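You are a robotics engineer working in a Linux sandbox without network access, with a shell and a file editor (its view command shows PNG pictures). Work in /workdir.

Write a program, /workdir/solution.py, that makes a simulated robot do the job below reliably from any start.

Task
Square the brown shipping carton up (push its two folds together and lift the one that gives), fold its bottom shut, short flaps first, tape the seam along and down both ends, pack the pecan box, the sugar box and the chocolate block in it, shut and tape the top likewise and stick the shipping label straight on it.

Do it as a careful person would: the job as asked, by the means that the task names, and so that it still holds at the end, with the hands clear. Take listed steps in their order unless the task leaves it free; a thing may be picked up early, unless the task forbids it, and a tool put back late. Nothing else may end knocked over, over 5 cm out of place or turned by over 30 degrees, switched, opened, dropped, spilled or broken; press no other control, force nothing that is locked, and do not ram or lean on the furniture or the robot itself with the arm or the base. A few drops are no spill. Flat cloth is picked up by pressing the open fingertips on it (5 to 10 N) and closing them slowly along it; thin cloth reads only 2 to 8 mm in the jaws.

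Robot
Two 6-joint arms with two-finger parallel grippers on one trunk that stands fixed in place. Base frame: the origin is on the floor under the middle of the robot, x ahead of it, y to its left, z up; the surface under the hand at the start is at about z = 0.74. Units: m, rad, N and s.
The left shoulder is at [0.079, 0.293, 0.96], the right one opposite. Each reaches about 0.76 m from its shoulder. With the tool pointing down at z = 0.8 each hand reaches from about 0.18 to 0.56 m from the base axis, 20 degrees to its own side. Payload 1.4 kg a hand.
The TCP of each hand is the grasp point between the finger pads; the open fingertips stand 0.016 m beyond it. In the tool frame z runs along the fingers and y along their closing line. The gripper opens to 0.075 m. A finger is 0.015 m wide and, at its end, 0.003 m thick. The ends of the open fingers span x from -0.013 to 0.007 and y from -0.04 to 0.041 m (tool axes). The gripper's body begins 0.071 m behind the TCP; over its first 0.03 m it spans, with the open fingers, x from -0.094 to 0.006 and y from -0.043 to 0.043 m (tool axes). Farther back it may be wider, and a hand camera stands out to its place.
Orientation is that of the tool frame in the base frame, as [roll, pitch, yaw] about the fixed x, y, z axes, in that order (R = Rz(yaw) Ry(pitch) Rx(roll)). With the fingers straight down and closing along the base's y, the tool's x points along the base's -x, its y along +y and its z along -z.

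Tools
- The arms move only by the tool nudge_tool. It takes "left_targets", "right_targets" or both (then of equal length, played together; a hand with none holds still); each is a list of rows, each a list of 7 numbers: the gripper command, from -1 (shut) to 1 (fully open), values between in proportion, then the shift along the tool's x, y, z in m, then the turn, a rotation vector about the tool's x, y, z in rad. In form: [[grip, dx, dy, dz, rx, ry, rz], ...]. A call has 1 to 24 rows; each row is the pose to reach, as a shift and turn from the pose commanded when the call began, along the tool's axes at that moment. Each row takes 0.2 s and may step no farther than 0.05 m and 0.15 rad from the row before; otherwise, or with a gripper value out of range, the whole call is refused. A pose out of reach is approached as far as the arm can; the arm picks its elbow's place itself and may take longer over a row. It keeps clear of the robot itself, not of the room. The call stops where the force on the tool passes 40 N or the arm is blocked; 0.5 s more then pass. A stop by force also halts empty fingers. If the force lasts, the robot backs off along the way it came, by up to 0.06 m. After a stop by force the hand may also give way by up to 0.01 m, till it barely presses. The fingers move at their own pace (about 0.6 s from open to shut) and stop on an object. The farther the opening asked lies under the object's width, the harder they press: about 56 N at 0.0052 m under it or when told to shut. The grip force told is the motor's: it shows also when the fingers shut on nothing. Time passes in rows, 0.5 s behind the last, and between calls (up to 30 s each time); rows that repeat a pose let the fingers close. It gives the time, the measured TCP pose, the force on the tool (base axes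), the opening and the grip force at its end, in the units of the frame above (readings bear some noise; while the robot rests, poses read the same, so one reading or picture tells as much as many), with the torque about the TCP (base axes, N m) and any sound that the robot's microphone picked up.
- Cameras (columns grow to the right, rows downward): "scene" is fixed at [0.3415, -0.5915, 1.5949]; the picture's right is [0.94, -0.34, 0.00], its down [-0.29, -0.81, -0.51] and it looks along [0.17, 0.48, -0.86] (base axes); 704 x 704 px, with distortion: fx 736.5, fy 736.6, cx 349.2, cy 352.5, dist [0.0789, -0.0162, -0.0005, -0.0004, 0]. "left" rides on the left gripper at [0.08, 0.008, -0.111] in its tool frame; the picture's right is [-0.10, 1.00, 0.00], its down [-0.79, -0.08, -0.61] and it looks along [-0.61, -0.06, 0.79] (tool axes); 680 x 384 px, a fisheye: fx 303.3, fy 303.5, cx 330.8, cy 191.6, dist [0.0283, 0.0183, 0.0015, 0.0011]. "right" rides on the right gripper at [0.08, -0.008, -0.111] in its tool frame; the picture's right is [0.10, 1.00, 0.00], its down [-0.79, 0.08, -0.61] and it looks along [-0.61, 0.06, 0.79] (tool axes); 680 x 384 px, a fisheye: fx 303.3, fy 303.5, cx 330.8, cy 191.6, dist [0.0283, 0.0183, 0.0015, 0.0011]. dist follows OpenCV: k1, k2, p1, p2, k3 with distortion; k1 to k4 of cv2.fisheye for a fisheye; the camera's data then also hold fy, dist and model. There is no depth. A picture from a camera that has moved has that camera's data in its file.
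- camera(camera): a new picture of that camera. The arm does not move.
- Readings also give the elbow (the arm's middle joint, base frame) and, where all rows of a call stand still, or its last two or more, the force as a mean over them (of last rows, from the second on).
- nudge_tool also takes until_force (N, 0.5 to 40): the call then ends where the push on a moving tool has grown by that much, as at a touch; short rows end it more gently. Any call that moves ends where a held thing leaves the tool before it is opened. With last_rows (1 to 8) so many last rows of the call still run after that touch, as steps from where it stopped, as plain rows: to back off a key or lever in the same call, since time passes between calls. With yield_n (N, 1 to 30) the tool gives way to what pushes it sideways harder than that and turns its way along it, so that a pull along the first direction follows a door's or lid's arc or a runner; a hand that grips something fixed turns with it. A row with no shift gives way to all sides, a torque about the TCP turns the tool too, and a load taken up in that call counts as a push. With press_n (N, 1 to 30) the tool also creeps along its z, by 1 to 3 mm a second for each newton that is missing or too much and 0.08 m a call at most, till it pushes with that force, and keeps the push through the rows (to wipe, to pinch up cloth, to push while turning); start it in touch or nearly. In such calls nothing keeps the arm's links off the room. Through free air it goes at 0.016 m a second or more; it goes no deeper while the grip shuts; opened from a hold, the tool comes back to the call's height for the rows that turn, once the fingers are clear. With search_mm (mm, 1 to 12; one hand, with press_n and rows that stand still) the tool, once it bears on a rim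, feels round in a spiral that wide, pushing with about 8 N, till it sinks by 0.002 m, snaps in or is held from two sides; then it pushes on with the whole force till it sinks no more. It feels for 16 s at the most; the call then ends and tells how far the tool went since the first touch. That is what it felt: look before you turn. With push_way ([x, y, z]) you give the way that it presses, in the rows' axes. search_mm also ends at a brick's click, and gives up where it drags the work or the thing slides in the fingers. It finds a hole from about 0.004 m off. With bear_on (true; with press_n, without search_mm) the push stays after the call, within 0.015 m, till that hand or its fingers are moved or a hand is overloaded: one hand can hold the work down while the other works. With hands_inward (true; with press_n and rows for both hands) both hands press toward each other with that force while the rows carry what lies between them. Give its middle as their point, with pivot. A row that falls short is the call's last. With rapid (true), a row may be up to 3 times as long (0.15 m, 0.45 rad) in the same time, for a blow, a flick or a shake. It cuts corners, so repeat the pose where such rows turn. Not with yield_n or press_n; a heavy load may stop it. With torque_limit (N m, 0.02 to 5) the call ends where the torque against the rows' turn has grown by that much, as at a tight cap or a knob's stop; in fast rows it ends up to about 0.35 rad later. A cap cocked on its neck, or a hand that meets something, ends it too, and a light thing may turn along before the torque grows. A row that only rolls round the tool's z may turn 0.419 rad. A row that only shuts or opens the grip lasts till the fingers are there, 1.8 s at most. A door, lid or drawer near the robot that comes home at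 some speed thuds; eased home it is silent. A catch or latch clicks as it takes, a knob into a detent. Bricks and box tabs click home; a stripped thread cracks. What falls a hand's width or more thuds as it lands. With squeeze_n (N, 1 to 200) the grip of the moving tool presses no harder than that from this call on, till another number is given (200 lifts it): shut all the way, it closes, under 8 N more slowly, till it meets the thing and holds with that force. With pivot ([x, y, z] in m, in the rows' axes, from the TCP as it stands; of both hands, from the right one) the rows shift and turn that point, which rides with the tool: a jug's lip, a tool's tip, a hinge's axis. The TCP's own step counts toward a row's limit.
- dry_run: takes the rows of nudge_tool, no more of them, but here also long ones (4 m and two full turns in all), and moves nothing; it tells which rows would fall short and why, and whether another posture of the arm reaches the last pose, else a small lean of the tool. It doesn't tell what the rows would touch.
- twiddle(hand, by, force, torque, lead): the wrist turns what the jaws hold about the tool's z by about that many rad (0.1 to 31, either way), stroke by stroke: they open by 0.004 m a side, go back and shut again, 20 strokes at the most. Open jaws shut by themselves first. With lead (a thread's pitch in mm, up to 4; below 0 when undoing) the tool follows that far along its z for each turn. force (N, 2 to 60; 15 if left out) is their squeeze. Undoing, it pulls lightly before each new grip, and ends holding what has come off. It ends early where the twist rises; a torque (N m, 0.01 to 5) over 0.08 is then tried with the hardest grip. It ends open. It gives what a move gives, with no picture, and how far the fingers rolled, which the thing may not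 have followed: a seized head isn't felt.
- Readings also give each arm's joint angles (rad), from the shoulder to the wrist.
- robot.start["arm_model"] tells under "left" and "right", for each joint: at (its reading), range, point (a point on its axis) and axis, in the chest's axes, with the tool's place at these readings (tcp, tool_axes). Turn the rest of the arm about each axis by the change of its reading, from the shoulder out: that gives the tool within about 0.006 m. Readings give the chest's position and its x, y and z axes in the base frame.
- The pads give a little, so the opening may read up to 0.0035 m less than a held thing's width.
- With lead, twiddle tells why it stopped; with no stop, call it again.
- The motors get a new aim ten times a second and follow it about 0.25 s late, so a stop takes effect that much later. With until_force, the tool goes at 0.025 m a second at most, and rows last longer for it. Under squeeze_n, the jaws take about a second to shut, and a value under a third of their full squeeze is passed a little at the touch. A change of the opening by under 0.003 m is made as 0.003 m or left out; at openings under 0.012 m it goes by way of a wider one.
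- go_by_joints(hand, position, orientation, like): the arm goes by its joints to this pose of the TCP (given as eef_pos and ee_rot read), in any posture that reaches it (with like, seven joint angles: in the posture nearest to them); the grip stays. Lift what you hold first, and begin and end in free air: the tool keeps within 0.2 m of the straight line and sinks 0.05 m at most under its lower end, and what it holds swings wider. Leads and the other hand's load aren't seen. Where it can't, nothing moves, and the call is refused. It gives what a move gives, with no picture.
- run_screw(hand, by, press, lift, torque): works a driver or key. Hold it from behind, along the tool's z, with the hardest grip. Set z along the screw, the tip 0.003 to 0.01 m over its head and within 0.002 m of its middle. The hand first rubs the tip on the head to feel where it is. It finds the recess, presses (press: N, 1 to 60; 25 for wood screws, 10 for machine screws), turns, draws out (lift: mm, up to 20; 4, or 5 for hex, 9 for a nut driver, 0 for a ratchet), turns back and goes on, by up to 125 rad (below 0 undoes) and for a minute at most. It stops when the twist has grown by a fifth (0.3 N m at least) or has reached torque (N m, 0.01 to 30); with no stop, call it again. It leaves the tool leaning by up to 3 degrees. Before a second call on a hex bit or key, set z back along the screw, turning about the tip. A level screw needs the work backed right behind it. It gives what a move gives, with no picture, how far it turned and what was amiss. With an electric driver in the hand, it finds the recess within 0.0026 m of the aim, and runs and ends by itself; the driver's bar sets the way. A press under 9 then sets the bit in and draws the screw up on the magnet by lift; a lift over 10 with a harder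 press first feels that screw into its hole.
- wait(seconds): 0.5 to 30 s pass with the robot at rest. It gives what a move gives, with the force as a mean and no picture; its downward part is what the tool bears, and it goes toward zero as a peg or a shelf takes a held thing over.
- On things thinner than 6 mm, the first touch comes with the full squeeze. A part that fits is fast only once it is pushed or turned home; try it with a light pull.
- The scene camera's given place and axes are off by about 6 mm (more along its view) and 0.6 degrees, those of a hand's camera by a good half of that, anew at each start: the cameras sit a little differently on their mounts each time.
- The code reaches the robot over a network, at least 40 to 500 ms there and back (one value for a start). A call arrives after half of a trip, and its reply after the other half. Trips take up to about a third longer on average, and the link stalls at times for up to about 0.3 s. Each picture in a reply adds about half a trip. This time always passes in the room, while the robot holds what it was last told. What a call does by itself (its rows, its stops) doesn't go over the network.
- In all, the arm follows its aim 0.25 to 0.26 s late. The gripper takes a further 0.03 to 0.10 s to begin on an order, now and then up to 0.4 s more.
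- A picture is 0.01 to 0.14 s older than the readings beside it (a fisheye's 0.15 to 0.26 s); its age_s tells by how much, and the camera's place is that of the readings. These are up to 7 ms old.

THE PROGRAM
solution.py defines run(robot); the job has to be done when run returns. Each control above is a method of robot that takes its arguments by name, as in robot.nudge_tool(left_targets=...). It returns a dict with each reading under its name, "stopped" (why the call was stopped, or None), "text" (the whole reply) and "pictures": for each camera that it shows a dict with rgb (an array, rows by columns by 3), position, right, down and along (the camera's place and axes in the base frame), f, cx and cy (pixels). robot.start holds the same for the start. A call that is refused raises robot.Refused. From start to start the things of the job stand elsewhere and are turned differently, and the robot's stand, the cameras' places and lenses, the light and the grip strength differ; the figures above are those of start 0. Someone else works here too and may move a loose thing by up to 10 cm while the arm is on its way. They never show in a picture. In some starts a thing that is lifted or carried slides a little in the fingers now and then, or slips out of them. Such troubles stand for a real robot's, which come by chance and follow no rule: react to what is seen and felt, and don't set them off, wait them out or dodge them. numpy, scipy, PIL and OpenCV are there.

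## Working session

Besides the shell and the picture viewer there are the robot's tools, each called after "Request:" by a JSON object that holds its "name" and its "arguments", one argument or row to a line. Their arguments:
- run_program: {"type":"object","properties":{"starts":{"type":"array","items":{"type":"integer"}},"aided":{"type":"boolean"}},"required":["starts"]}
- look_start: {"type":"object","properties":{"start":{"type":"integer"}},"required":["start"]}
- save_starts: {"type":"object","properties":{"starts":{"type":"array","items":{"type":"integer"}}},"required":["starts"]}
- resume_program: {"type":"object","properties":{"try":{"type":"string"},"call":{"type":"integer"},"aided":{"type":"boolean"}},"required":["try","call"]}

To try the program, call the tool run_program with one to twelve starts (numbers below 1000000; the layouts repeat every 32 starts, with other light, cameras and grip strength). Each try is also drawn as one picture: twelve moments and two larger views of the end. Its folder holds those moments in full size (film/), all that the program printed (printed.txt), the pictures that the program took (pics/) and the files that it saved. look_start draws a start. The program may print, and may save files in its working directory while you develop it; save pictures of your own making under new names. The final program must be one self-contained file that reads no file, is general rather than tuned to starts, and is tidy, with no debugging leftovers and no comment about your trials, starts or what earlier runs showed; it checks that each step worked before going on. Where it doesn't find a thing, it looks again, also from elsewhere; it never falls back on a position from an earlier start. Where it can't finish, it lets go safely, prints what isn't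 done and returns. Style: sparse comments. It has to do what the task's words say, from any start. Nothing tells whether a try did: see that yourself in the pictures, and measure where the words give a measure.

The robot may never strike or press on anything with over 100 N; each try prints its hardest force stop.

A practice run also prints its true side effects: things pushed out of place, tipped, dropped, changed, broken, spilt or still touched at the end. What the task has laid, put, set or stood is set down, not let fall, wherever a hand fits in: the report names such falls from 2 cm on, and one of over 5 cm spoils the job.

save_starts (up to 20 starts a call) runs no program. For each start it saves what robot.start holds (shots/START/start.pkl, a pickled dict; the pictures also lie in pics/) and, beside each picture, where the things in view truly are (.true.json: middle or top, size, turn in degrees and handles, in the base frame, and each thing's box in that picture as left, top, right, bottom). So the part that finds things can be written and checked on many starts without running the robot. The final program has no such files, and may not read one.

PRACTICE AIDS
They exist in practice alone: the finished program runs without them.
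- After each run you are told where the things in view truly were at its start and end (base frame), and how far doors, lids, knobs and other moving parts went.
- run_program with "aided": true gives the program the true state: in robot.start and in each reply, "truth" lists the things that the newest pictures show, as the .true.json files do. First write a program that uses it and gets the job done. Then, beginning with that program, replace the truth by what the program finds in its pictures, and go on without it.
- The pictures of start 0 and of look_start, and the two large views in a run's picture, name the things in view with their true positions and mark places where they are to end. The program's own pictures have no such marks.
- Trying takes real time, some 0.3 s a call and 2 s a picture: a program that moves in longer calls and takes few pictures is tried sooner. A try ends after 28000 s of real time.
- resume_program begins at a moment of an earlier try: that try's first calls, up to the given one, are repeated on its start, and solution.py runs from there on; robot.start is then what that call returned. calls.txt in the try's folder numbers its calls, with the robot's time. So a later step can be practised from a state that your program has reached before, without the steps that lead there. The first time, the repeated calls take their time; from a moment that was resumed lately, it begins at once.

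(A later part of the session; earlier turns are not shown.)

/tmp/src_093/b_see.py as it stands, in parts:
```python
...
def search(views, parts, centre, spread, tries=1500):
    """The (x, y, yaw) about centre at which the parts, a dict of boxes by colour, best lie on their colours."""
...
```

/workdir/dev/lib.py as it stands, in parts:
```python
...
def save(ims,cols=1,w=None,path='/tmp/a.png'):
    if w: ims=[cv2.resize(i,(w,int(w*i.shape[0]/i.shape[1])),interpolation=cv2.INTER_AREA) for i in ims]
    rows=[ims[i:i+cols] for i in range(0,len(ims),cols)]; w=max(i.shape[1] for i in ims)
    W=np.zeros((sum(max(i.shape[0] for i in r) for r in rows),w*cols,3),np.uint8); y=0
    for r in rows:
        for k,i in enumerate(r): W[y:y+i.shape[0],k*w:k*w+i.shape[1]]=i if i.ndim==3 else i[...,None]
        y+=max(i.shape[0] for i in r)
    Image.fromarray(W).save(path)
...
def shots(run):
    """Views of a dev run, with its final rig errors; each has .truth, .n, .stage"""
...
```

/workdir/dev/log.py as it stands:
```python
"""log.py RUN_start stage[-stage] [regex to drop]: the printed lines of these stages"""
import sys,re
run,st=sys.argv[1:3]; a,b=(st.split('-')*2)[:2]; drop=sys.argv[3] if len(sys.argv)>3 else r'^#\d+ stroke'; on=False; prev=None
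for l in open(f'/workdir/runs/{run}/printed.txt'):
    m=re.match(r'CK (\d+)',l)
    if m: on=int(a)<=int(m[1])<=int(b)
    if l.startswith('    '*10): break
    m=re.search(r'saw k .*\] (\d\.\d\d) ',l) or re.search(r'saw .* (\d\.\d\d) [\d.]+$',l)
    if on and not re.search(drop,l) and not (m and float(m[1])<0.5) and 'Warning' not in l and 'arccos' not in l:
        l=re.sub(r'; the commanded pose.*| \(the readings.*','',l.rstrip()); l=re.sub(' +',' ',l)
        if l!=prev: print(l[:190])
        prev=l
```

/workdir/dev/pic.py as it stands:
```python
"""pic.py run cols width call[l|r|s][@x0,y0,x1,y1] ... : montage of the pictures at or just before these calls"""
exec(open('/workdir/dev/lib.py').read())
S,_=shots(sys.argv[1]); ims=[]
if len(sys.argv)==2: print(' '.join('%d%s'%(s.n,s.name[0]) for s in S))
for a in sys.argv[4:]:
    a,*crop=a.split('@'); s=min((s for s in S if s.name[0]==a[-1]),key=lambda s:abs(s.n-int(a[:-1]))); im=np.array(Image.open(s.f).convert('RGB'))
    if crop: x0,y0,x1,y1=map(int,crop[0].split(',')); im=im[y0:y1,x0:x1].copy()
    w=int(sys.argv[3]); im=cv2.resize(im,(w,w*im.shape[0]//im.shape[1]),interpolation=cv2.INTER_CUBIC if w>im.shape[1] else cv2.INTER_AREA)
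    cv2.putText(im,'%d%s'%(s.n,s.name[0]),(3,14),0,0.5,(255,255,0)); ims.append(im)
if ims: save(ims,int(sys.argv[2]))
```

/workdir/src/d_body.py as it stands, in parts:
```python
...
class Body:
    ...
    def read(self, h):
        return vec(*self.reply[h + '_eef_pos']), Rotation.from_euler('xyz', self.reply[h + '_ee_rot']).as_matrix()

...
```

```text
                                                                                                                                                                                                                                                                                                                                                                                                                                                                                                                                                                                                                                                                                                                                                                                                                                                                                                                                                                                                                                                                                                                                                                                                                                                                                                                                                                                                                                                                                                                                                                                                                                                                                                                                                                                                                                                                                                                                                                                           
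[0]
[1]
FAIL handling: stopped in row 3 (right hand): the force on the tool passed its limit at 40 N (the readings are from after the stop); the commanded pose is now the me
FAIL square the carton up: the carton is not square
FAIL square the carton up: the carton is not square
[2]
[3]
calls 173 time 306 real 562

start 19: the program ran to its end; ended at 249 s after 111 calls; force stops 0; side effects: none; picture: runs/095_start19/film.png
truly, at the start (base frame, m): brown shipping carton middle [0.413, -0.019, 0.742], turned -81.0 degrees; pecan box middle [0.305, 0.321, 0.762], turned 175.0 degrees; brown shipping carton inside top [0.364, -0.027, 0.823], turned -81.0 degrees; sugar box middle [0.26, -0.221, 0.762], turned 91.0 degrees; chocolate block middle [0.365, 0.206, 0.753], turned -107.0 degrees; shipping label middle [0.458, 0.232, 0.815], turned -89.0 degrees; brown shipping carton front bottom flap middle [0.318, -0.034, 0.742], turned to 0.0 degrees (shut 90.0, open 0.0); brown shipping carton left bottom flap middle [0.317, -0.004, 0.748], turned to 0.0 degrees (shut 90.0, open 0.0); brown shipping carton back bottom flap middle [0.343, -0.192, 0.751], turned to 0.0 degrees (shut 90.0, open 0.0); brown shipping carton left wall middle [0.408, 0.011, 0.748], turned to 2.0 degrees (shut 90.0, open 0.0); brown shipping carton right bottom flap middle [0.351, -0.221, 0.745], turned to -0.0 degrees (shut 90.0, open 0.0); brown shipping carton back wall middle [0.438, -0.177, 0.751], turned to 178.0 degrees (shut 90.0, open 0.0); brown shipping carton right wall middle [0.442, -0.207, 0.745], turned to 2.0 degrees (shut 90.0, open 0.0); label feeder middle [0.484, 0.233, 0.777], turned -89.0 degrees; brown shipping carton left top flap middle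 [0.5, 0.025, 0.748], turned to 0.0 degrees (shut 90.0, open 0.0); brown shipping carton front top flap middle [0.508, -0.004, 0.742], turned to 0.0 degrees (shut 90.0, open 0.0)
truly, at the end (base frame, m): brown shipping carton middle [0.34, -0.038, 0.876], turned -78.0 degrees; pecan box middle [0.305, 0.321, 0.762], turned 175.0 degrees; brown shipping carton inside top [0.42, -0.021, 0.926], turned -78.0 degrees; sugar box middle [0.26, -0.221, 0.762], turned 91.0 degrees; chocolate block middle [0.365, 0.206, 0.753], turned -107.0 degrees; shipping label middle [0.458, 0.232, 0.815], turned -89.0 degrees; brown shipping carton left bottom flap middle [0.399, 0.08, 0.969], turned to 0.0 degrees (shut 90.0, open 0.0); brown shipping carton front bottom flap middle [0.341, -0.038, 0.973], turned to 0.4 degrees (shut 90.0, open 0.0); brown shipping carton right bottom flap middle [0.444, -0.139, 0.969], turned to 0.0 degrees (shut 90.0, open 0.0); brown shipping carton left wall middle [0.399, 0.08, 0.876], turned to 84.0 degrees (shut 90.0, open 0.0); brown shipping carton right wall middle [0.445, -0.139, 0.876], turned to 84.0 degrees (shut 90.0, open 0.0); brown shipping carton back bottom flap middle [0.506, -0.02, 0.973], turned to -4.3 degrees (shut 90.0, open 0.0); brown shipping carton left top flap middle [0.399, 0.08, 0.784], turned to 0.0 degrees (shut 90.0, open 0.0); brown shipping carton back wall middle [0.503, -0.021, 0.876], turned to 96.0 degrees (shut 90.0, open 0.0); brown shipping carton front top flap middle [0.341, -0.038, 0.78], turned to 0.9 degrees (shut 90.0, open 0.0); brown shipping carton right top flap middle [0.444, -0.139, 0.784], turned to 0.0 degrees (shut 90.0, open 0.0)
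truly, parts that move: brown shipping carton front bottom flap turns from 90 (shut) to 0 (open) degrees: 0 at the start, 0 to 0.4 on the way, 0.4 at the end; brown shipping carton left bottom flap turns from 90 (shut) to 0 (open) degrees: 0 at the start, 0 to 0 on the way, 0 at the end; brown shipping carton back bottom flap turns from 90 (shut) to 0 (open) degrees: 0 at the start, -20.3 to 0 on the way, -4.3 at the end; brown shipping carton left wall turns from 90 (shut) to 0 (open) degrees: 2 at the start, 2 to 135 on the way, 84 at the end; brown shipping carton right bottom flap turns from 90 (shut) to 0 (open) degrees: -0 at the start, -0 to -0 on the way, 0 at the end; brown shipping carton back wall turns from 90 (shut) to 0 (open) degrees: 178 at the start, 45 to 178 on the way, 96 at the end; brown shipping carton right wall turns from 90 (shut) to 0 (open) degrees: 2 at the start, 2 to 135 on the way, 84 at the end; brown shipping carton left top flap turns from 90 (shut) to 0 (open) degrees: 0 at the start, 0 to 0 on the way, 0 at the end
457 -190 19) sk-4 [-1  0  1  2] 0.84 2.4 | c(473 -184 823) y18 th86 
#103 lugged l(492 -38 986) F[ 0 -1 -2] f[-2  1  0] r(298 -348 1010) F[0 0 0] f[0 0 0]
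#111 saw k (407 -37 11) sk-4 [ 1  2 -1 -6] 0.88 3.2 | c(422 -30 876) y12 th84 bb-4
CK 3 call 111 time 247 real 423
                                                                                                                                                                                                                                                                                                                                                                                                                                                                                                                                                                                                                                                                                                                                                                                                                                                                                                                                                                                                                                                                                                                                                                                                                                                                                                                                                                                                                                                                                                                                                                                                                                                                                                                                                                                                                                                                                                                                                                                                                                                                                                                                                                                                                                                                         
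[0]
[1]
[2]
[3]
calls 111 time 247 real 423

start 8: the program ran to its end; ended at 313 s after 152 calls; force stops 0; side effects: none; picture: runs/095_start8/film.png
truly, at the start (base frame, m): brown shipping carton middle [0.495, 0.065, 0.742], turned -64.0 degrees; pecan box middle [0.423, 0.44, 0.762], turned -96.0 degrees; brown shipping carton inside top [0.45, 0.044, 0.823], turned -64.0 degrees; sugar box middle [0.407, -0.242, 0.762], turned -80.0 degrees; chocolate block middle [0.458, 0.279, 0.753], turned -103.0 degrees; shipping label middle [0.637, 0.336, 0.815], turned -81.0 degrees; brown shipping carton left bottom flap middle [0.398, 0.052, 0.748], turned to 0.0 degrees (shut 90.0, open 0.0); brown shipping carton front bottom flap middle [0.408, 0.023, 0.742], turned to 0.0 degrees (shut 90.0, open 0.0); brown shipping carton left wall middle [0.482, 0.092, 0.748], turned to 2.0 degrees (shut 90.0, open 0.0); brown shipping carton back bottom flap middle [0.477, -0.121, 0.751], turned to 0.0 degrees (shut 90.0, open 0.0); brown shipping carton right bottom flap middle [0.493, -0.146, 0.745], turned to -0.0 degrees (shut 90.0, open 0.0); brown shipping carton left top flap middle [0.565, 0.132, 0.748], turned to 0.0 degrees (shut 90.0, open 0.0); brown shipping carton front top flap middle [0.582, 0.106, 0.742], turned to 0.0 degrees (shut 90.0, open 0.0); brown shipping carton back wall middle [0.564, -0.079, 0.751], turned to 178.0 degrees (shut 90.0, open 0.0); brown shipping carton right wall middle [0.577, -0.107, 0.745], turned to 2.0 degrees (shut 90.0, open 0.0); label feeder middle [0.662, 0.34, 0.777], turned -81.0 degrees
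truly, at the end (base frame, m): brown shipping carton middle [0.34, -0.042, 0.876], turned -78.0 degrees; pecan box middle [0.423, 0.44, 0.762], turned -96.0 degrees; brown shipping carton inside top [0.42, -0.025, 0.926], turned -78.0 degrees; sugar box middle [0.371, -0.255, 0.762], turned -45.0 degrees; chocolate block middle [0.457, 0.291, 0.753], turned -98.0 degrees; shipping label middle [0.637, 0.336, 0.815], turned -81.0 degrees; brown shipping carton left bottom flap middle [0.398, 0.083, 0.969], turned to 0.3 degrees (shut 90.0, open 0.0); brown shipping carton front bottom flap middle [0.34, -0.042, 0.973], turned to 0.1 degrees (shut 90.0, open 0.0); brown shipping carton right bottom flap middle [0.444, -0.136, 0.969], turned to 0.0 degrees (shut 90.0, open 0.0); brown shipping carton left wall middle [0.398, 0.083, 0.876], turned to 89.0 degrees (shut 90.0, open 0.0); brown shipping carton right wall middle [0.444, -0.136, 0.876], turned to 89.0 degrees (shut 90.0, open 0.0); brown shipping carton back bottom flap middle [0.501, -0.011, 0.973], turned to 0.2 degrees (shut 90.0, open 0.0); brown shipping carton left top flap middle [0.398, 0.083, 0.784], turned to -0.0 degrees (shut 90.0, open 0.0); brown shipping carton back wall middle [0.501, -0.011, 0.876], turned to 91.0 degrees (shut 90.0, open 0.0); brown shipping carton front top flap middle [0.341, -0.042, 0.78], turned to 1.0 degrees (shut 90.0, open 0.0); brown shipping carton right top flap middle [0.444, -0.136, 0.784], turned to 0.0 degrees (shut 90.0, open 0.0)
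truly, parts that move: brown shipping carton left bottom flap turns from 90 (shut) to 0 (open) degrees: 0 at the start, 0 to 0.3 on the way, 0.3 at the end; brown shipping carton front bottom flap turns from 90 (shut) to 0 (open) degrees: 0 at the start, 0 to 0.1 on the way, 0.1 at the end; brown shipping carton left wall turns from 90 (shut) to 0 (open) degrees: 2 at the start, 2 to 135 on the way, 89 at the end; brown shipping carton back bottom flap turns from 90 (shut) to 0 (open) degrees: 0 at the start, -19.3 to 5.2 on the way, 0.2 at the end; brown shipping carton right bottom flap turns from 90 (shut) to 0 (open) degrees: -0 at the start, -0 to -0 on the way, 0 at the end; brown shipping carton left top flap turns from 90 (shut) to 0 (open) degrees: 0 at the start, 0 to 0 on the way, -0 at the end; brown shipping carton front top flap turns from 90 (shut) to 0 (open) degrees: 0 at the start, 0 to 1 on the way, 1 at the end; brown shipping carton back wall turns from 90 (shut) to 0 (open) degrees: 178 at the start, 45 to 178 on the way, 91 at the end
 515
#140 saw k (435 -43 3) sk1 [ 3  3  1 -2] 0.95 2.6 | c(436 -45 824) y2 th92 
#144 lugged l(490 -31 986) F[ 1  0 -2] f[0 0 0] r(321 -233 1010) F[0 0 1] f[1 0 0]
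#152 saw k (420 -24 12) sk0 [1 1 1 0] 0.93 3.6 | c(421 -27 876) y12 th89 
CK 3 call 152 time 312 real 580
                                                                                                                                                                                                                                                                                                                                                                                                                                                                                                                                                                                                                                                                                                                                                                                                                                                                                                                                                                                                                                                                                                                                                                                                                                                                                                                                                                                                                                                                                                                                                                                                                                                                                                                                                                                                                                                                                                                                                                                                                                                                                                                                                                                                                     
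[0]
[1]
FAIL square the carton up: the carton is not square
[2]
[3]
calls 152 time 312 real 580

start 4: the program ran to its end; ended at 200 s after 111 calls; force stops 0; side effects: none; picture: runs/095_start4/film.png
truly, at the start (base frame, m): brown shipping carton middle [0.425, 0.05, 0.742], turned -90.0 degrees; pecan box middle [0.403, 0.26, 0.762], turned -87.0 degrees; brown shipping carton inside top [0.375, 0.05, 0.823], turned -90.0 degrees; sugar box middle [0.315, -0.3, 0.762], turned -92.0 degrees; chocolate block middle [0.273, 0.247, 0.753], turned 129.0 degrees; shipping label middle [0.518, 0.26, 0.815], turned -90.0 degrees; brown shipping carton back bottom flap middle [0.329, -0.11, 0.751], turned to 0.0 degrees (shut 90.0, open 0.0); brown shipping carton front bottom flap middle [0.329, 0.05, 0.742], turned to 0.0 degrees (shut 90.0, open 0.0); brown shipping carton left bottom flap middle [0.333, 0.08, 0.748], turned to 0.0 degrees (shut 90.0, open 0.0); brown shipping carton back wall middle [0.425, -0.11, 0.751], turned to 178.0 degrees (shut 90.0, open 0.0); brown shipping carton left wall middle [0.425, 0.08, 0.748], turned to 2.0 degrees (shut 90.0, open 0.0); brown shipping carton back top flap middle [0.521, -0.11, 0.751], turned to 0.0 degrees (shut 90.0, open 0.0); brown shipping carton front top flap middle [0.521, 0.05, 0.742], turned to 0.0 degrees (shut 90.0, open 0.0); brown shipping carton left top flap middle [0.517, 0.08, 0.748], turned to 0.0 degrees (shut 90.0, open 0.0); label feeder middle [0.544, 0.26, 0.777], turned -90.0 degrees; red tape gun middle [0.489, -0.366, 0.769], turned 10.0 degrees
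truly, at the end (base frame, m): brown shipping carton middle [0.332, -0.047, 0.876], turned -79.0 degrees; pecan box middle [0.403, 0.26, 0.762], turned -87.0 degrees; sugar box middle [0.316, -0.309, 0.762], turned -98.0 degrees; chocolate block middle [0.273, 0.247, 0.753], turned 129.0 degrees; shipping label middle [0.518, 0.26, 0.815], turned -90.0 degrees; brown shipping carton left bottom flap middle [0.392, 0.069, 0.969], turned to -0.0 degrees (shut 90.0, open 0.0); brown shipping carton front bottom flap middle [0.332, -0.047, 0.973], turned to 0.3 degrees (shut 90.0, open 0.0); brown shipping carton right bottom flap middle [0.435, -0.15, 0.969], turned to 0.0 degrees (shut 90.0, open 0.0); brown shipping carton left wall middle [0.392, 0.069, 0.876], turned to 82.7 degrees (shut 90.0, open 0.0); brown shipping carton right wall middle [0.435, -0.15, 0.876], turned to 82.7 degrees (shut 90.0, open 0.0); brown shipping carton back bottom flap middle [0.498, -0.034, 0.973], turned to -3.7 degrees (shut 90.0, open 0.0); brown shipping carton left top flap middle [0.392, 0.069, 0.784], turned to -0.0 degrees (shut 90.0, open 0.0); brown shipping carton back wall middle [0.495, -0.035, 0.876], turned to 97.3 degrees (shut 90.0, open 0.0); brown shipping carton front top flap middle [0.333, -0.046, 0.78], turned to 1.8 degrees (shut 90.0, open 0.0); brown shipping carton right top flap middle [0.435, -0.15, 0.784], turned to -0.0 degrees (shut 90.0, open 0.0); label feeder middle [0.544, 0.26, 0.777], turned -90.0 degrees
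truly, parts that move: brown shipping carton back bottom flap turns from 90 (shut) to 0 (open) degrees: 0 at the start, -19.5 to 0.8 on the way, -3.7 at the end; brown shipping carton front bottom flap turns from 90 (shut) to 0 (open) degrees: 0 at the start, 0 to 0.3 on the way, 0.3 at the end; brown shipping carton left bottom flap turns from 90 (shut) to 0 (open) degrees: 0 at the start, 0 to 0 on the way, -0 at the end; brown shipping carton back wall turns from 90 (shut) to 0 (open) degrees: 178 at the start, 45 to 178 on the way, 97.3 at the end; brown shipping carton left wall turns from 90 (shut) to 0 (open) degrees: 2 at the start, 2 to 135 on the way, 82.7 at the end; brown shipping carton back top flap turns from 90 (shut) to 0 (open) degrees: 0 at the start, 0 to 0 on the way, 0 at the end; brown shipping carton front top flap turns from 90 (shut) to 0 (open) degrees: 0 at the start, 0 to 1.8 on the way, 1.8 at the end; brown shipping carton left top flap turns from 90 (shut) to 0 (open) degrees: 0 at the start, 0 to 0 on the way, -0 at the end
k (432 -112 21) sk-1 [ 2  0  0 -1] 0.91 2.7 | c(438 -118 823) y20 th86 
#103 lugged l(495 -39 984) F[ 0  0 -2] f[0 0 0] r(319 -305 1009) F[0 0 1] f[0 1 0]
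#111 saw k (409 -37 11) sk-6 [ 1  2  0 -3] 0.87 3.7 | c(413 -41 876) y11 th82 bb-4
CK 3 call 111 time 200 real 367
                                                                                                                                                                                                                                                                                                                                                                                                                                                                                                                                                                                                                                                                                                                                                                                                                                                                                                                                                                                                                                                                                                                                                                                                                                                                                                                                                                                                                                                                                                                                                                                                                                                                                                                                                                                                                                                                                                                                                                                                                                                                                                                                                                                                                                                                         
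[0]
[1]
[2]
[3]
calls 111 time 200 real 367

start 5: the program ran to its end; ended at 198 s after 111 calls; force stops 0; side effects: none; picture: runs/095_start5/film.png
truly, at the start (base frame, m): pecan box middle [0.442, 0.373, 0.762], turned 73.0 degrees; brown shipping carton inside top [0.422, 0.098, 0.823], turned -95.0 degrees; sugar box middle [0.345, -0.241, 0.762], turned -80.0 degrees; chocolate block middle [0.31, 0.326, 0.753], turned -73.0 degrees; shipping label middle [0.542, 0.306, 0.815], turned -95.0 degrees; brown shipping carton back bottom flap middle [0.363, -0.057, 0.751], turned to 0.0 degrees (shut 90.0, open 0.0); brown shipping carton right bottom flap middle [0.364, -0.088, 0.745], turned to -0.0 degrees (shut 90.0, open 0.0); brown shipping carton front bottom flap middle [0.376, 0.102, 0.742], turned to 0.0 degrees (shut 90.0, open 0.0); brown shipping carton left bottom flap middle [0.382, 0.132, 0.748], turned to 0.0 degrees (shut 90.0, open 0.0); brown shipping carton back wall middle [0.459, -0.065, 0.751], turned to 178.0 degrees (shut 90.0, open 0.0); brown shipping carton right wall middle [0.456, -0.095, 0.745], turned to 2.0 degrees (shut 90.0, open 0.0); label feeder middle [0.568, 0.304, 0.777], turned -95.0 degrees; brown shipping carton left wall middle [0.474, 0.124, 0.748], turned to 2.0 degrees (shut 90.0, open 0.0); brown shipping carton back top flap middle [0.555, -0.073, 0.751], turned to 0.0 degrees (shut 90.0, open 0.0); brown shipping carton right top flap middle [0.549, -0.103, 0.745], turned to -0.0 degrees (shut 90.0, open 0.0); brown shipping carton front top flap middle [0.568, 0.087, 0.742], turned to 0.0 degrees (shut 90.0, open 0.0)
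truly, at the end (base frame, m): brown shipping carton middle [0.337, -0.044, 0.876], turned -79.0 degrees; pecan box middle [0.442, 0.373, 0.762], turned 73.0 degrees; sugar box middle [0.345, -0.241, 0.762], turned -80.0 degrees; chocolate block middle [0.31, 0.326, 0.753], turned -73.0 degrees; shipping label middle [0.542, 0.306, 0.815], turned -95.0 degrees; brown shipping carton left bottom flap middle [0.398, 0.072, 0.969], turned to -0.0 degrees (shut 90.0, open 0.0); brown shipping carton front bottom flap middle [0.338, -0.044, 0.973], turned to 0.1 degrees (shut 90.0, open 0.0); brown shipping carton right bottom flap middle [0.44, -0.147, 0.969], turned to 0.0 degrees (shut 90.0, open 0.0); brown shipping carton left wall middle [0.398, 0.072, 0.876], turned to 83.0 degrees (shut 90.0, open 0.0); brown shipping carton right wall middle [0.441, -0.147, 0.876], turned to 83.0 degrees (shut 90.0, open 0.0); brown shipping carton back bottom flap middle [0.5, -0.031, 0.973], turned to 1.4 degrees (shut 90.0, open 0.0); brown shipping carton left top flap middle [0.398, 0.072, 0.784], turned to -0.0 degrees (shut 90.0, open 0.0); brown shipping carton front top flap middle [0.338, -0.044, 0.78], turned to 0.7 degrees (shut 90.0, open 0.0); brown shipping carton back wall middle [0.501, -0.031, 0.876], turned to 97.0 degrees (shut 90.0, open 0.0); brown shipping carton right top flap middle [0.44, -0.147, 0.784], turned to -0.0 degrees (shut 90.0, open 0.0); brown shipping carton back top flap middle [0.501, -0.031, 0.78], turned to 0.2 degrees (shut 90.0, open 0.0)
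truly, parts that move: brown shipping carton back bottom flap turns from 90 (shut) to 0 (open) degrees: 0 at the start, -19.3 to 7.5 on the way, 1.4 at the end; brown shipping carton right bottom flap turns from 90 (shut) to 0 (open) degrees: -0 at the start, -0 to -0 on the way, 0 at the end; brown shipping carton front bottom flap turns from 90 (shut) to 0 (open) degrees: 0 at the start, 0 to 0.1 on the way, 0.1 at the end; brown shipping carton left bottom flap turns from 90 (shut) to 0 (open) degrees: 0 at the start, 0 to 0 on the way, -0 at the end; brown shipping carton back wall turns from 90 (shut) to 0 (open) degrees: 178 at the start, 48.6 to 178 on the way, 97 at the end; brown shipping carton right wall turns from 90 (shut) to 0 (open) degrees: 2 at the start, 2 to 131.4 on the way, 83 at the end; brown shipping carton left wall turns from 90 (shut) to 0 (open) degrees: 2 at the start, 2 to 131.4 on the way, 83 at the end; brown shipping carton back top flap turns from 90 (shut) to 0 (open) degrees: 0 at the start, 0 to 0.2 on the way, 0.2 at the end

#99 saw k (411 -38 5) sk-4 [ 3  1 -1 -1] 0.92 2.8 | c(418 -35 823) y5 th86 
#103 lugged l(489 -40 984) F[ 0  0 -2] f[0 1 0] r(295 -248 1011) F[ 0  0 -1] f[1 0 0]
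#111 saw k (413 -39 10) sk-5 [2 0 2 1] 0.85 3.4 | c(419 -37 876) y10 th83 
CK 3 call 111 time 197 real 377
                                                                                                                                                                                                                                                                                                                                                                                                                                                                                                                                                                                                                                                                                                                                                                                                                                                                                                                                                                                                                                                                                                                                                                                                                                                                                                                                                                                                                                                                                                                                                                                                                                                                                                                                                                                                                                                                                                                                                                                                                                                                                                                                                                                                                                                                         
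[0]
[1]
[2]
[3]
calls 111 time 197 real 377
```

```bash
cd /workdir; python3 dev/log.py 095_start8 1 | cut -c1-170 | sed -n '7,44p' | sed 's/ F\[[^]]*\]//g'; python3 dev/log.py 095_start11 1 | cut -c1-250 | sed -n '6,70p' | sed 's/ F\[[^]]*\]//g' | grep -v "saw flat\|work:"
```

```text
#64 saw flat ca (436 16 16) e(-4 3 0) 0.86 2.1
#72 saw flat ca (425 21 12) e(-2 2 0) 0.94 2.9
#72 flat [ 0.425 0.021 12.299] -> [ 0.42 0.02 10. ] -0.002
#72 at folds [ 0.422 0.034 12.299] 0.004
#78 saw k (426 22 13) sk-87 [ 2 0 -1 0] 0.87 2.8 | c(428 20 747) y12 th2
#84 push (7, 17) spare 0 lag [41, 65] c(423 44 754) y9 th5
#84 l(376 228 738) f[-5 13 10] r(460 -142 758) f[ 4 -13 -1]
#86 push (33, 18) spare -1 lag [43, 56] c(421 58 791) y9 th35
#86 l(376 228 739) f[-3 15 10] r(455 -114 832) f[ 2 -12 6]
#90 seated c(424 45 759) y10 th10
#90 l(376 232 737) f[-2 1 10] r(457 -138 763) f[ 0 -2 -1]
#92 push (45, 14) spare -2 lag [28, 62] c(421 66 801) y10 th45
#92 l(376 229 738) f[-4 11 9] r(450 -94 848) f[ 1 -12 8]
#94 push (75, 10) spare -90 lag [13, 6] c(440 8 843) y3 th113 tilt9
#94 l(421 99 775) f[-1 2 -1] r(440 -91 868) f[1 0 0]
#96 push (95, 8.5) spare -68 lag [13, 10] c(449 -23 844) y2 th122 tilt4
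#96 l(432 51 773) f[ 0 2 -1] r(447 -111 875) f[ 0 -2 1]
#101 over 116 c(437 3 808) y5 th129
#101 l(392 132 821) f[-1 4 -2] r(434 -84 833) f[ 0 -5 6]
#107 saw k (441 -51 6) sk-6 [1 1 0 0] 0.97 3.9 | c(442 -51 823) y5 th83
square the carton up: the carton is not square
#107 work:2018 square:1267
#114 at folds [ 0.412 -0.111 5.911] -0.007
#119 saw k (439 -48 6) sk-6 [ 2 1 0 -1] 0.97 1.7 | c(442 -51 823) y5 th83
#122 seated c(440 -38 823) y5 th93
#122 l(402 73 756) f[0 0 0] r(415 -154 889) f[-1 -2 0]
#124 push (95, 8.5) spare -64 lag [8, 11] c(439 -26 815) y3 th121
#124 l(403 63 770) f[-2 3 0] r(407 -100 878) f[ 1 -3 2]
#129 over 114 c(432 2 800) y3 th135
#129 l(375 144 821) f[0 1 0] r(397 -69 839) f[ 0 -4 8]
#135 saw k (435 -44 3) sk1 [2 2 0 0] 0.95 3.6 | c(436 -45 824) y2 th92
#59 flat [ 0.47 -0.001 -3.009] -> [0.46 0. 0. ] 0.009
#59 at folds [ 0.471 0.013 -3.009] 0.012
#65 saw k (472 -1 -4) sk-87 [ 0 0 -1 0] 0.99 2.6 | c(481 -15 747) y-5 th2
STOP l(479 209 741) f[0 0 0] r(459 -215 743) f[0 0 0] : 1, the hardest at 40 N stopped in row 3 (right hand): the force on the tool passed its limit at 40 N
stopped in row 3 (right hand): the force on the tool passed its limit at 40 N
#69 handling:1012 square:1255 part_walls:1218 both:1152 move:2085 move:773
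#81 saw k (470 -3 -3) sk-87 [ 0 -2 -1 1] 0.97 3.4 | c(481 -15 747) y-5 th2
square the carton up: the carton is not square
#93 flat [ 0.47 -0.003 -3.106] -> [ 0.47 -0.003 -3.106] 0.01
#93 at folds [ 0.471 0.011 -3.106] 0.012
#99 saw k (473 0 -4) sk-87 [ 0 0 0 -1] 0.98 2.6 | c(481 -15 747) y-5 th2
#105 push (7, 17) spare 0 lag [56, 67] c(483 1 753) y-5 th6
#105 l(481 201 738) f[ 0 12 8] r(462 -177 757) f[ -2 -14 1]
#107 push (33, 18) spare -3 lag [59, 53] c(487 17 795) y-4 th39
#107 l(481 202 737) f[ 0 13 7] r(470 -145 839) f[ 0 -14 8]
#111 seated c(485 2 760) y-4 th11
#111 l(481 209 737) f[-1 0 8] r(458 -172 764) f[ 0 -4 0]
#113 push (45, 14) spare -11 lag [42, 59] c(490 30 808) y-4 th52
#113 l(480 204 737) f[0 7 8] r(465 -114 860) f[ -3 -12 11]
#115 push (75, 10) spare -85 lag [17, 7] c(485 -31 839) y-9 th111 tilt6
#115 l(479 74 768) f[ 2 2 -2] r(458 -115 875) f[2 0 1]
#117 push (95, 8.5) spare -60 lag [19, 12] c(486 -64 838) y-10 th119 tilt5
#117 l(479 25 764) f[ 0 2 -2] r(458 -137 879) f[-1 -4 1]
#122 over 113 c(484 -20 810) y-6 th130
#122 l(466 118 810) f[-1 4 0] r(455 -95 834) f[-1 -4 6]
#128 saw k (469 -61 -6) sk-5 [ 0 0 -1 1] 0.93 3.6 | c(477 -74 824) y-6 th85
square the carton up: the carton is not square
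#135 at folds [ 0.463 -0.119 -5.52 ] 0.012
#140 saw k (468 -58 -6) sk-5 [ 0 -3 1 -3] 0.86 1.8 | c(477 -74 824) y-6 th85
#143 seated c(479 -59 824) y-6 th95
#143 l(487 64 750) f[1 0 0] r(459 -156 889) f[ 1 -1 1]
#145 push (95, 8.5) spare -63 lag [15, 14] c(479 -46 817) y-8 th121
#145 l(485 53 765) f[ 1 2 -2] r(460 -107 877) f[-2 -2 1]
#150 over 114 c(478 -21 800) y-8 th135
#150 l(471 136 811) f[ 0 2 -1] r(459 -72 846) f[ 0 -4 11]
#156 saw k (464 -58 -6) sk2 [ 1 -1 -1 1] 0.92 3.7 | c(471 -70 823) y-8 th92
```

```bash
cd /workdir; cat dev/lib.py | head -30; python3 - <<'E'
exec(open('/workdir/dev/lib.py').read())
S,_=shots('093_start1')
for n in (443,459,471):
    s=min(S,key=lambda s:abs(s.n-n))
    T={}
    for x in S:
        if abs(x.n-s.n)<=2: T.update(x.truth)
    for k,t in T.items():
        if 'top flap' in k or 'wall' in k: print(n,k,{a:b for a,b in t.items() if a in('centre','size','now','axis','point','hinge')})
E
for r in runs/0[89]*; do grep -a -A6 "CK 10swivelled" $r/printed.txt | grep -a "saw k\|down" | head -2 | sed 's/.*| c([^)]*)//; s/.*down l([^]]*\]//' | tr '\n' ' ' | sed "s#^#$(basename $r) #"; done | sed 's/ \(0[89][0-9]_\)/\n\1/g'
```

```text
import glob,pickle,json,time,sys
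from PIL import Image
for f in sorted(glob.glob('/workdir/src/[a-x]_*.py')): exec(compile(open(f).read(),f,'exec'))
np.set_printoptions(precision=4, suppress=True, linewidth=200)
def rpy(r): return Rotation.from_euler('xyz', r).as_matrix()
def dataset(start,run='064'):
    data,st,T=pickle.load(open(f'/workdir/runs/{run}_start{start}/data.pkl','rb')); rig=Rig()
    return [View(c,p,{h:(vec(*r[h+'_eef_pos']),rpy(r[h+'_ee_rot'])) for h in SIDE},{h:hand_balls(r[h+'_width']) for h in SIDE},rig) for c,p,r in data],rig,T
def flat_true(T):
    w=T['c back wall']; yaw=heading(-vec(*w['axis'])); return vec(*(vec(*w['centre'])+Rz(yaw)@vec(0,0.08,0))[:2],yaw)
def draw(view,parts,cover=(),reach=6,gamma=0.8,im=None):
    im=np.clip(255*(view.rgb/255)**gamma,0,255).astype(np.uint8).copy() if im is None else im
    for colour,boxes in parts.items():
        keep,uv,n=outline(view,boxes,edge_marks(boxes,0.008),cover)
        if not len(keep): continue
        m=find_edges(view,colour,uv,n,reach)
        for p,x in zip(uv,m): cv2.circle(im,tuple((p*4).round().astype(int).tolist()),5,(0,255,0) if abs(x)<2 else (255,0,255),-1,shift=2)
    return im
def save(ims,cols=1,w=None,path='/tmp/a.png'):
    if w: ims=[cv2.resize(i,(w,int(w*i.shape[0]/i.shape[1])),interpolation=cv2.INTER_AREA) for i in ims]
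    rows=[ims[i:i+cols] for i in range(0,len(ims),cols)]; w=max(i.shape[1] for i in ims)
    W=np.zeros((sum(max(i.shape[0] for i in r) for r in rows),w*cols,3),np.uint8); y=0
    for r in rows:
        for k,i in enumerate(r): W[y:y+i.shape[0],k*w:k*w+i.shape[1]]=i if i.ndim==3 else i[...,None]
        y+=max(i.shape[0] for i in r)
    Image.fromarray(W).save(path)
def layout(s):
    T={}
    for c in ('scene','left','right'):
        for t in json.load(open(f'/workdir/shots/{s}/pics/000_{c}.true.json'))['things']: T[t['name'].replace('brown shipping carton','c')]=t
443 c right top flap {'centre': [0.387, 0.027, 0.856], 'axis': [0.36, 0.93, 0.0], 'now': 81.0}
443 c back top flap {'centre': [0.482, 0.074, 0.894], 'axis': [0.92, -0.4, 0.0], 'now': 0.1}
443 c right wall {'centre': [0.349, 0.042, 0.797], 'axis': [0.0, 0.0, -1.0], 'now': 87.6}
443 c back wall {'centre': [0.482, 0.074, 0.797], 'axis': [0.0, 0.0, -1.0], 'now': 92.4}
443 c front top flap {'centre': [0.422, -0.079, 0.894], 'axis': [-0.92, 0.4, 0.0], 'now': -0.3}
443 c left top flap {'centre': [0.517, -0.033, 0.855], 'axis': [-0.36, -0.93, 0.0], 'now': 81.0}
443 c left wall {'centre': [0.555, -0.047, 0.797], 'axis': [0.0, 0.0, -1.0], 'now': 87.6}
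459 c front top flap {'centre': [0.435, -0.059, 0.894], 'axis': [-0.94, 0.35, 0.0], 'now': 1.4}
459 c back top flap {'centre': [0.49, 0.093, 0.894], 'axis': [0.94, -0.35, 0.0], 'now': 0.1}
459 c right top flap {'centre': [0.395, 0.042, 0.855], 'axis': [0.34, 0.94, 0.0], 'now': 81.0}
459 c right wall {'centre': [0.358, 0.056, 0.797], 'axis': [0.0, 0.0, -1.0], 'now': 89.3}
459 c back wall {'centre': [0.49, 0.093, 0.797], 'axis': [0.0, 0.0, -1.0], 'now': 90.7}
459 c left top flap {'centre': [0.529, -0.009, 0.855], 'axis': [-0.34, -0.94, 0.0], 'now': 81.0}
459 c left wall {'centre': [0.567, -0.023, 0.797], 'axis': [0.0, 0.0, -1.0], 'now': 89.3}
471 c right top flap {'centre': [0.395, 0.042, 0.855], 'axis': [0.34, 0.94, 0.0], 'now': 81.0}
471 c right wall {'centre': [0.358, 0.056, 0.797], 'axis': [0.0, 0.0, -1.0], 'now': 89.3}
471 c back top flap {'centre': [0.49, 0.093, 0.894], 'axis': [0.94, -0.35, 0.0], 'now': 0.1}
471 c back wall {'centre': [0.49, 0.093, 0.797], 'axis': [0.0, 0.0, -1.0], 'now': 90.7}
471 c front top flap {'centre': [0.435, -0.059, 0.894], 'axis': [-0.94, 0.35, 0.0], 'now': 1.4}
471 c left top flap {'centre': [0.529, -0.009, 0.855], 'axis': [-0.34, -0.94, 0.0], 'now': 81.0}
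471 c left wall {'centre': [0.567, -0.023, 0.797], 'axis': [0.0, 0.0, -1.0], 'now': 89.3}
082_start4 #410 down c(452 -7 797) y65 th87 bb90 ft90 lt90 rt97  #415 down c(452 -7 797) y65 th87 bb90 bt90 ft90 lt90 rt91 
082_start5 #399 down c(443 -3 797) y65 th87 fb90 ft90 lt90 rt98  #404 down c(443 -3 797) y65 th87 bt90 fb90 ft90 lt90 rt91 
082_start6 #400 down c(450 -2 797) y65 th87 ft90 lt90 rt90  #405 down c(450 -2 797) y65 th87 bt90 ft90 lt90 rt90 
082_start7 #398 down c(458 1 797) y66 th87 ft90 lt92 rt99  #403 down c(458 1 797) y66 th87 bt90 ft90 lt92 rt90 
093_start0  y66 th87 bb90 lt92 rt81  r(352 -41 846) F[  8  11 -28]
093_start1  y66 th87 lt81 rt81  r(358 -38 846) F[  7   8 -24]
093_start2  y58 th87 bb90 lb90 lt92 rt88  r(366 1 852) F[  2   2 -16]
093_start22  y66 th87 fb90 lt87 rt81  r(377 -46 851) F[  1   1 -14]
093_start3  y65 th87 bb90 lt92 rt81  r(369 -10 853) F[  4   4 -18]
093_start9  y65 th87 bb90 lt89 rt81  r(368 -31 850) F[  5   6 -20] 
```

```bash
cd /workdir; python3 - <<'E'
import re,glob
for r in sorted(glob.glob('runs/093_*'))+sorted(glob.glob('runs/082_*')):
    L=open(r+'/printed.txt').read().split('\n'); out=None
    for l in L:
        m=re.search(r'sighted \[([^]]*)\]',l)
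        if m:
            if out: print(out)
            out=r[5:].replace('start','')+' s%s'%[round(float(x)*1e3) for x in m[1].split()][2]; n=0
        m=re.search(r'stroke \[([^]]*)\] e \(([^)]*)\)',l)
        if m and out:
            w=[float(x) for x in m[1].split()]; e=[int(x) for x in m[2].split()]
            if w[0]<-0.12 and w[1]==-0.03 and w[3]>5: out+=' far u%d'%e[1]
            if w[0]==-0.09: out+=' top %d'%e[2]
            if w[0] in(0.066,0.1,0.11): out+=' %d'%e[2]
            if w[0]==0.134: out+=' free z%d'%e[2]
            if w[0]==0.126 and w[2]==40: out+=' (%d,%d)'%(e[1],e[2])
            if 'snap' in l: out+=' snap%d'%w[2]
    if out: print(out)
E
```

```text
093_0 s6 far u7 top -7 -5 -4 -2 free z-2 (-5,0) (-14,3) (-14,7) (-13,4) snap50
093_0 s6 far u8 top -7 -6 -6 -5 free z-2 (-2,0) (-6,0) (-6,6) (-6,2) snap50
093_1 s10 far u5 top -9 -5 -4 -4 free z-3 (-8,-2) (-17,-1) (-17,6) (-17,5) snap50
093_1 s0 far u5 top -11 -7 -6 -5 free z-3 (-9,0) (-12,-1) (-12,5) (-11,4) snap50
093_2 s10 far u8 top 2 2 2 6 free z-13 (-4,-8) snap40 (-17,-1) (-17,7) (-18,4) snap55
093_2 s8 far u8 top -3 -2 -2 1 free z-1 (-5,0) (-16,2) (-16,7) (-16,5) snap50
093_2 s10 far u7 top -4 -4 -4 -1 free z-11 (-3,-8) (-7,-5) (-7,5) (-7,3) snap55
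093_22 s9 far u4 top -9 -6 -5 -6 free z-4 (-9,-2) (-16,-1) (-17,6) (-16,5) snap50
093_22 s9 far u2 top -11 -7 -6 -7 free z-4 (-9,-2) (-12,-2) (-11,5) (-11,3) snap50
093_3 s7 far u2 top -7 -3 -3 -8 free z-5 (-11,-1) (-20,3) (-19,9) (-19,5) snap50
093_3 s8 far u2 top -8 -4 -3 -7 free z-3 (-8,-1) (-12,0) (-11,7) (-11,4) snap50
093_9 s7 far u2 top -10 -8 -8 -7 free z-3 (-11,1) (-20,4) (-20,7) (-19,3) snap50
093_9 s8 far u3 top -11 -9 -9 -10 free z-4 (-8,0) (-17,13) (-59,35) snap40 (-73,55) snap75
093_9 s7 far u2 top -12 -9 -9 -9 free z-3 (-9,-1) (-19,14) (-58,36) (-71,55) snap75
093_9 s6 far u3 top -11 -9 -9 -10 free z-3 (-8,-1) (-11,1) (-10,6) (-10,2) snap50
082_4 s10 far u6 top 0 -1 -1 -5 free z-2 (-7,-1) (-16,2) (-16,7) (-16,4) snap50
082_4 s9 far u6 top -2 -3 -2 0 free z-3 (-6,-1) (-9,0) (-8,5) (-8,5) snap50
082_5 s8 far u6 top -10 -8 -7 -8 free z-2 (-11,1) (-20,3) (-20,7) (-20,2) snap50
082_6 s9 far u2 top -8 -4 -3 -7 free z-5 (-11,-2) (-21,1) (-21,8) (-21,3) snap50
082_6 s8 far u3 top -10 -7 -5 -6 free z-3 (-9,-2) (-12,-1) (-12,5) (-12,2) snap50
082_7 s8 far u6 top -5 -3 -3 -1 free z-2 (-7,-2) (-17,-2) (-16,6) (-16,2) snap50
```

```bash
cd /workdir; python3 dev/pic.py 093_start22 2 680 579l 583l 619l 629r; cp /tmp/a.png /tmp/b.png; python3 dev/pic.py 093_start1 2 680 592l 602r; python3 -c "
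from PIL import Image
a,b=Image.open('/tmp/b.png'),Image.open('/tmp/a.png'); c=Image.new('RGB',(a.width,a.height+b.height)); c.paste(a,(0,0)); c.paste(b,(0,a.height)); c.save('/tmp/a.png')"; sed -n '/^def fit/,/^def search/p' src/b_see.py
```

```text
def fit(views, shape, guess, doubt, cover=(), reach=(14, 8, 4, 3), step=0.012, rig=None):
    """Moves shape(values), a dict of boxes by colour, onto its outline in the views; with rig, corrects that too.

    Returns the values, the share of the outline that was found where it should be, and the length looked at.
    """
    n, values, slips = len(guess), np.array(guess, float), np.zeros((len(views), 6))
    marks = {colour: edge_marks(boxes, step) for colour, boxes in shape(values).items()}
    prior = 1 / np.r_[doubt, Rig.DOUBT if rig else [], np.tile(SHOT_DOUBT, len(views))] ** 2
    for far in reach:
        parts, rows, misses = shape(values), [], []
        tried = [shape(values + 1e-3 * d) for d in np.diag(doubt)]
        for colour, boxes in parts.items():
            P = marked(boxes, marks[colour])[0]
            dP = np.stack([(marked(t[colour], marks[colour])[0] - P) / (1e-3 * d) for t, d in zip(tried, doubt)], -1)
            for i, view in enumerate(views):
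                keep, uv, normal = outline(view, boxes, marks[colour], cover)
                if not len(keep):
                    continue
                G = np.column_stack([((view.project(P[keep] + 1e-5 * e) - uv) * normal).sum(1) / 1e-5 for e in np.eye(3)])
                twist = -np.hstack([G, np.cross(P[keep] - view.p, G)])
                J = np.zeros((len(keep), len(prior)))
                J[:, :n] = np.einsum('ni,nij->nj', G, dP[keep])
                J[:, len(prior) - 6 * (len(views) - i):][:, :6] = twist
                if rig:
                    J[:, n:][:, Rig.PART[view.name]] = twist @ view.chain
                rows.append(J)
                misses.append(find_edges(view, colour, uv, normal, far))
        if not rows:
            return values, 0.0, 0.0
        J, miss = np.vstack(rows), np.concatenate(misses)
        found = np.isfinite(miss)
        J, miss, move = J[found], miss[found], np.zeros(len(prior))
        now = np.r_[values - guess, rig.error if rig else [], slips.ravel()]
        for scale in np.geomspace(far, max(1, far / 5), 4):
            w = 1 / (4 + far) / (1 + ((miss - J @ move) / scale) ** 2) ** 2
            move = np.linalg.solve(J.T * w @ J + np.diag(prior), J.T * w @ miss - prior * now)
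        values = values + move[:n]
        slips += move[-slips.size:].reshape(slips.shape)
        if rig:
            rig.error += move[n:-slips.size]
        for view, slip in zip(views, slips):
            view.place(slip)
    fit.slips = slips  # DEV
    for view in views:
        view.place()
    return values, (np.abs(miss - J @ move) < 2).sum() / len(found), step * len(found)


def search(views, parts, centre, spread, tries=1500):
```

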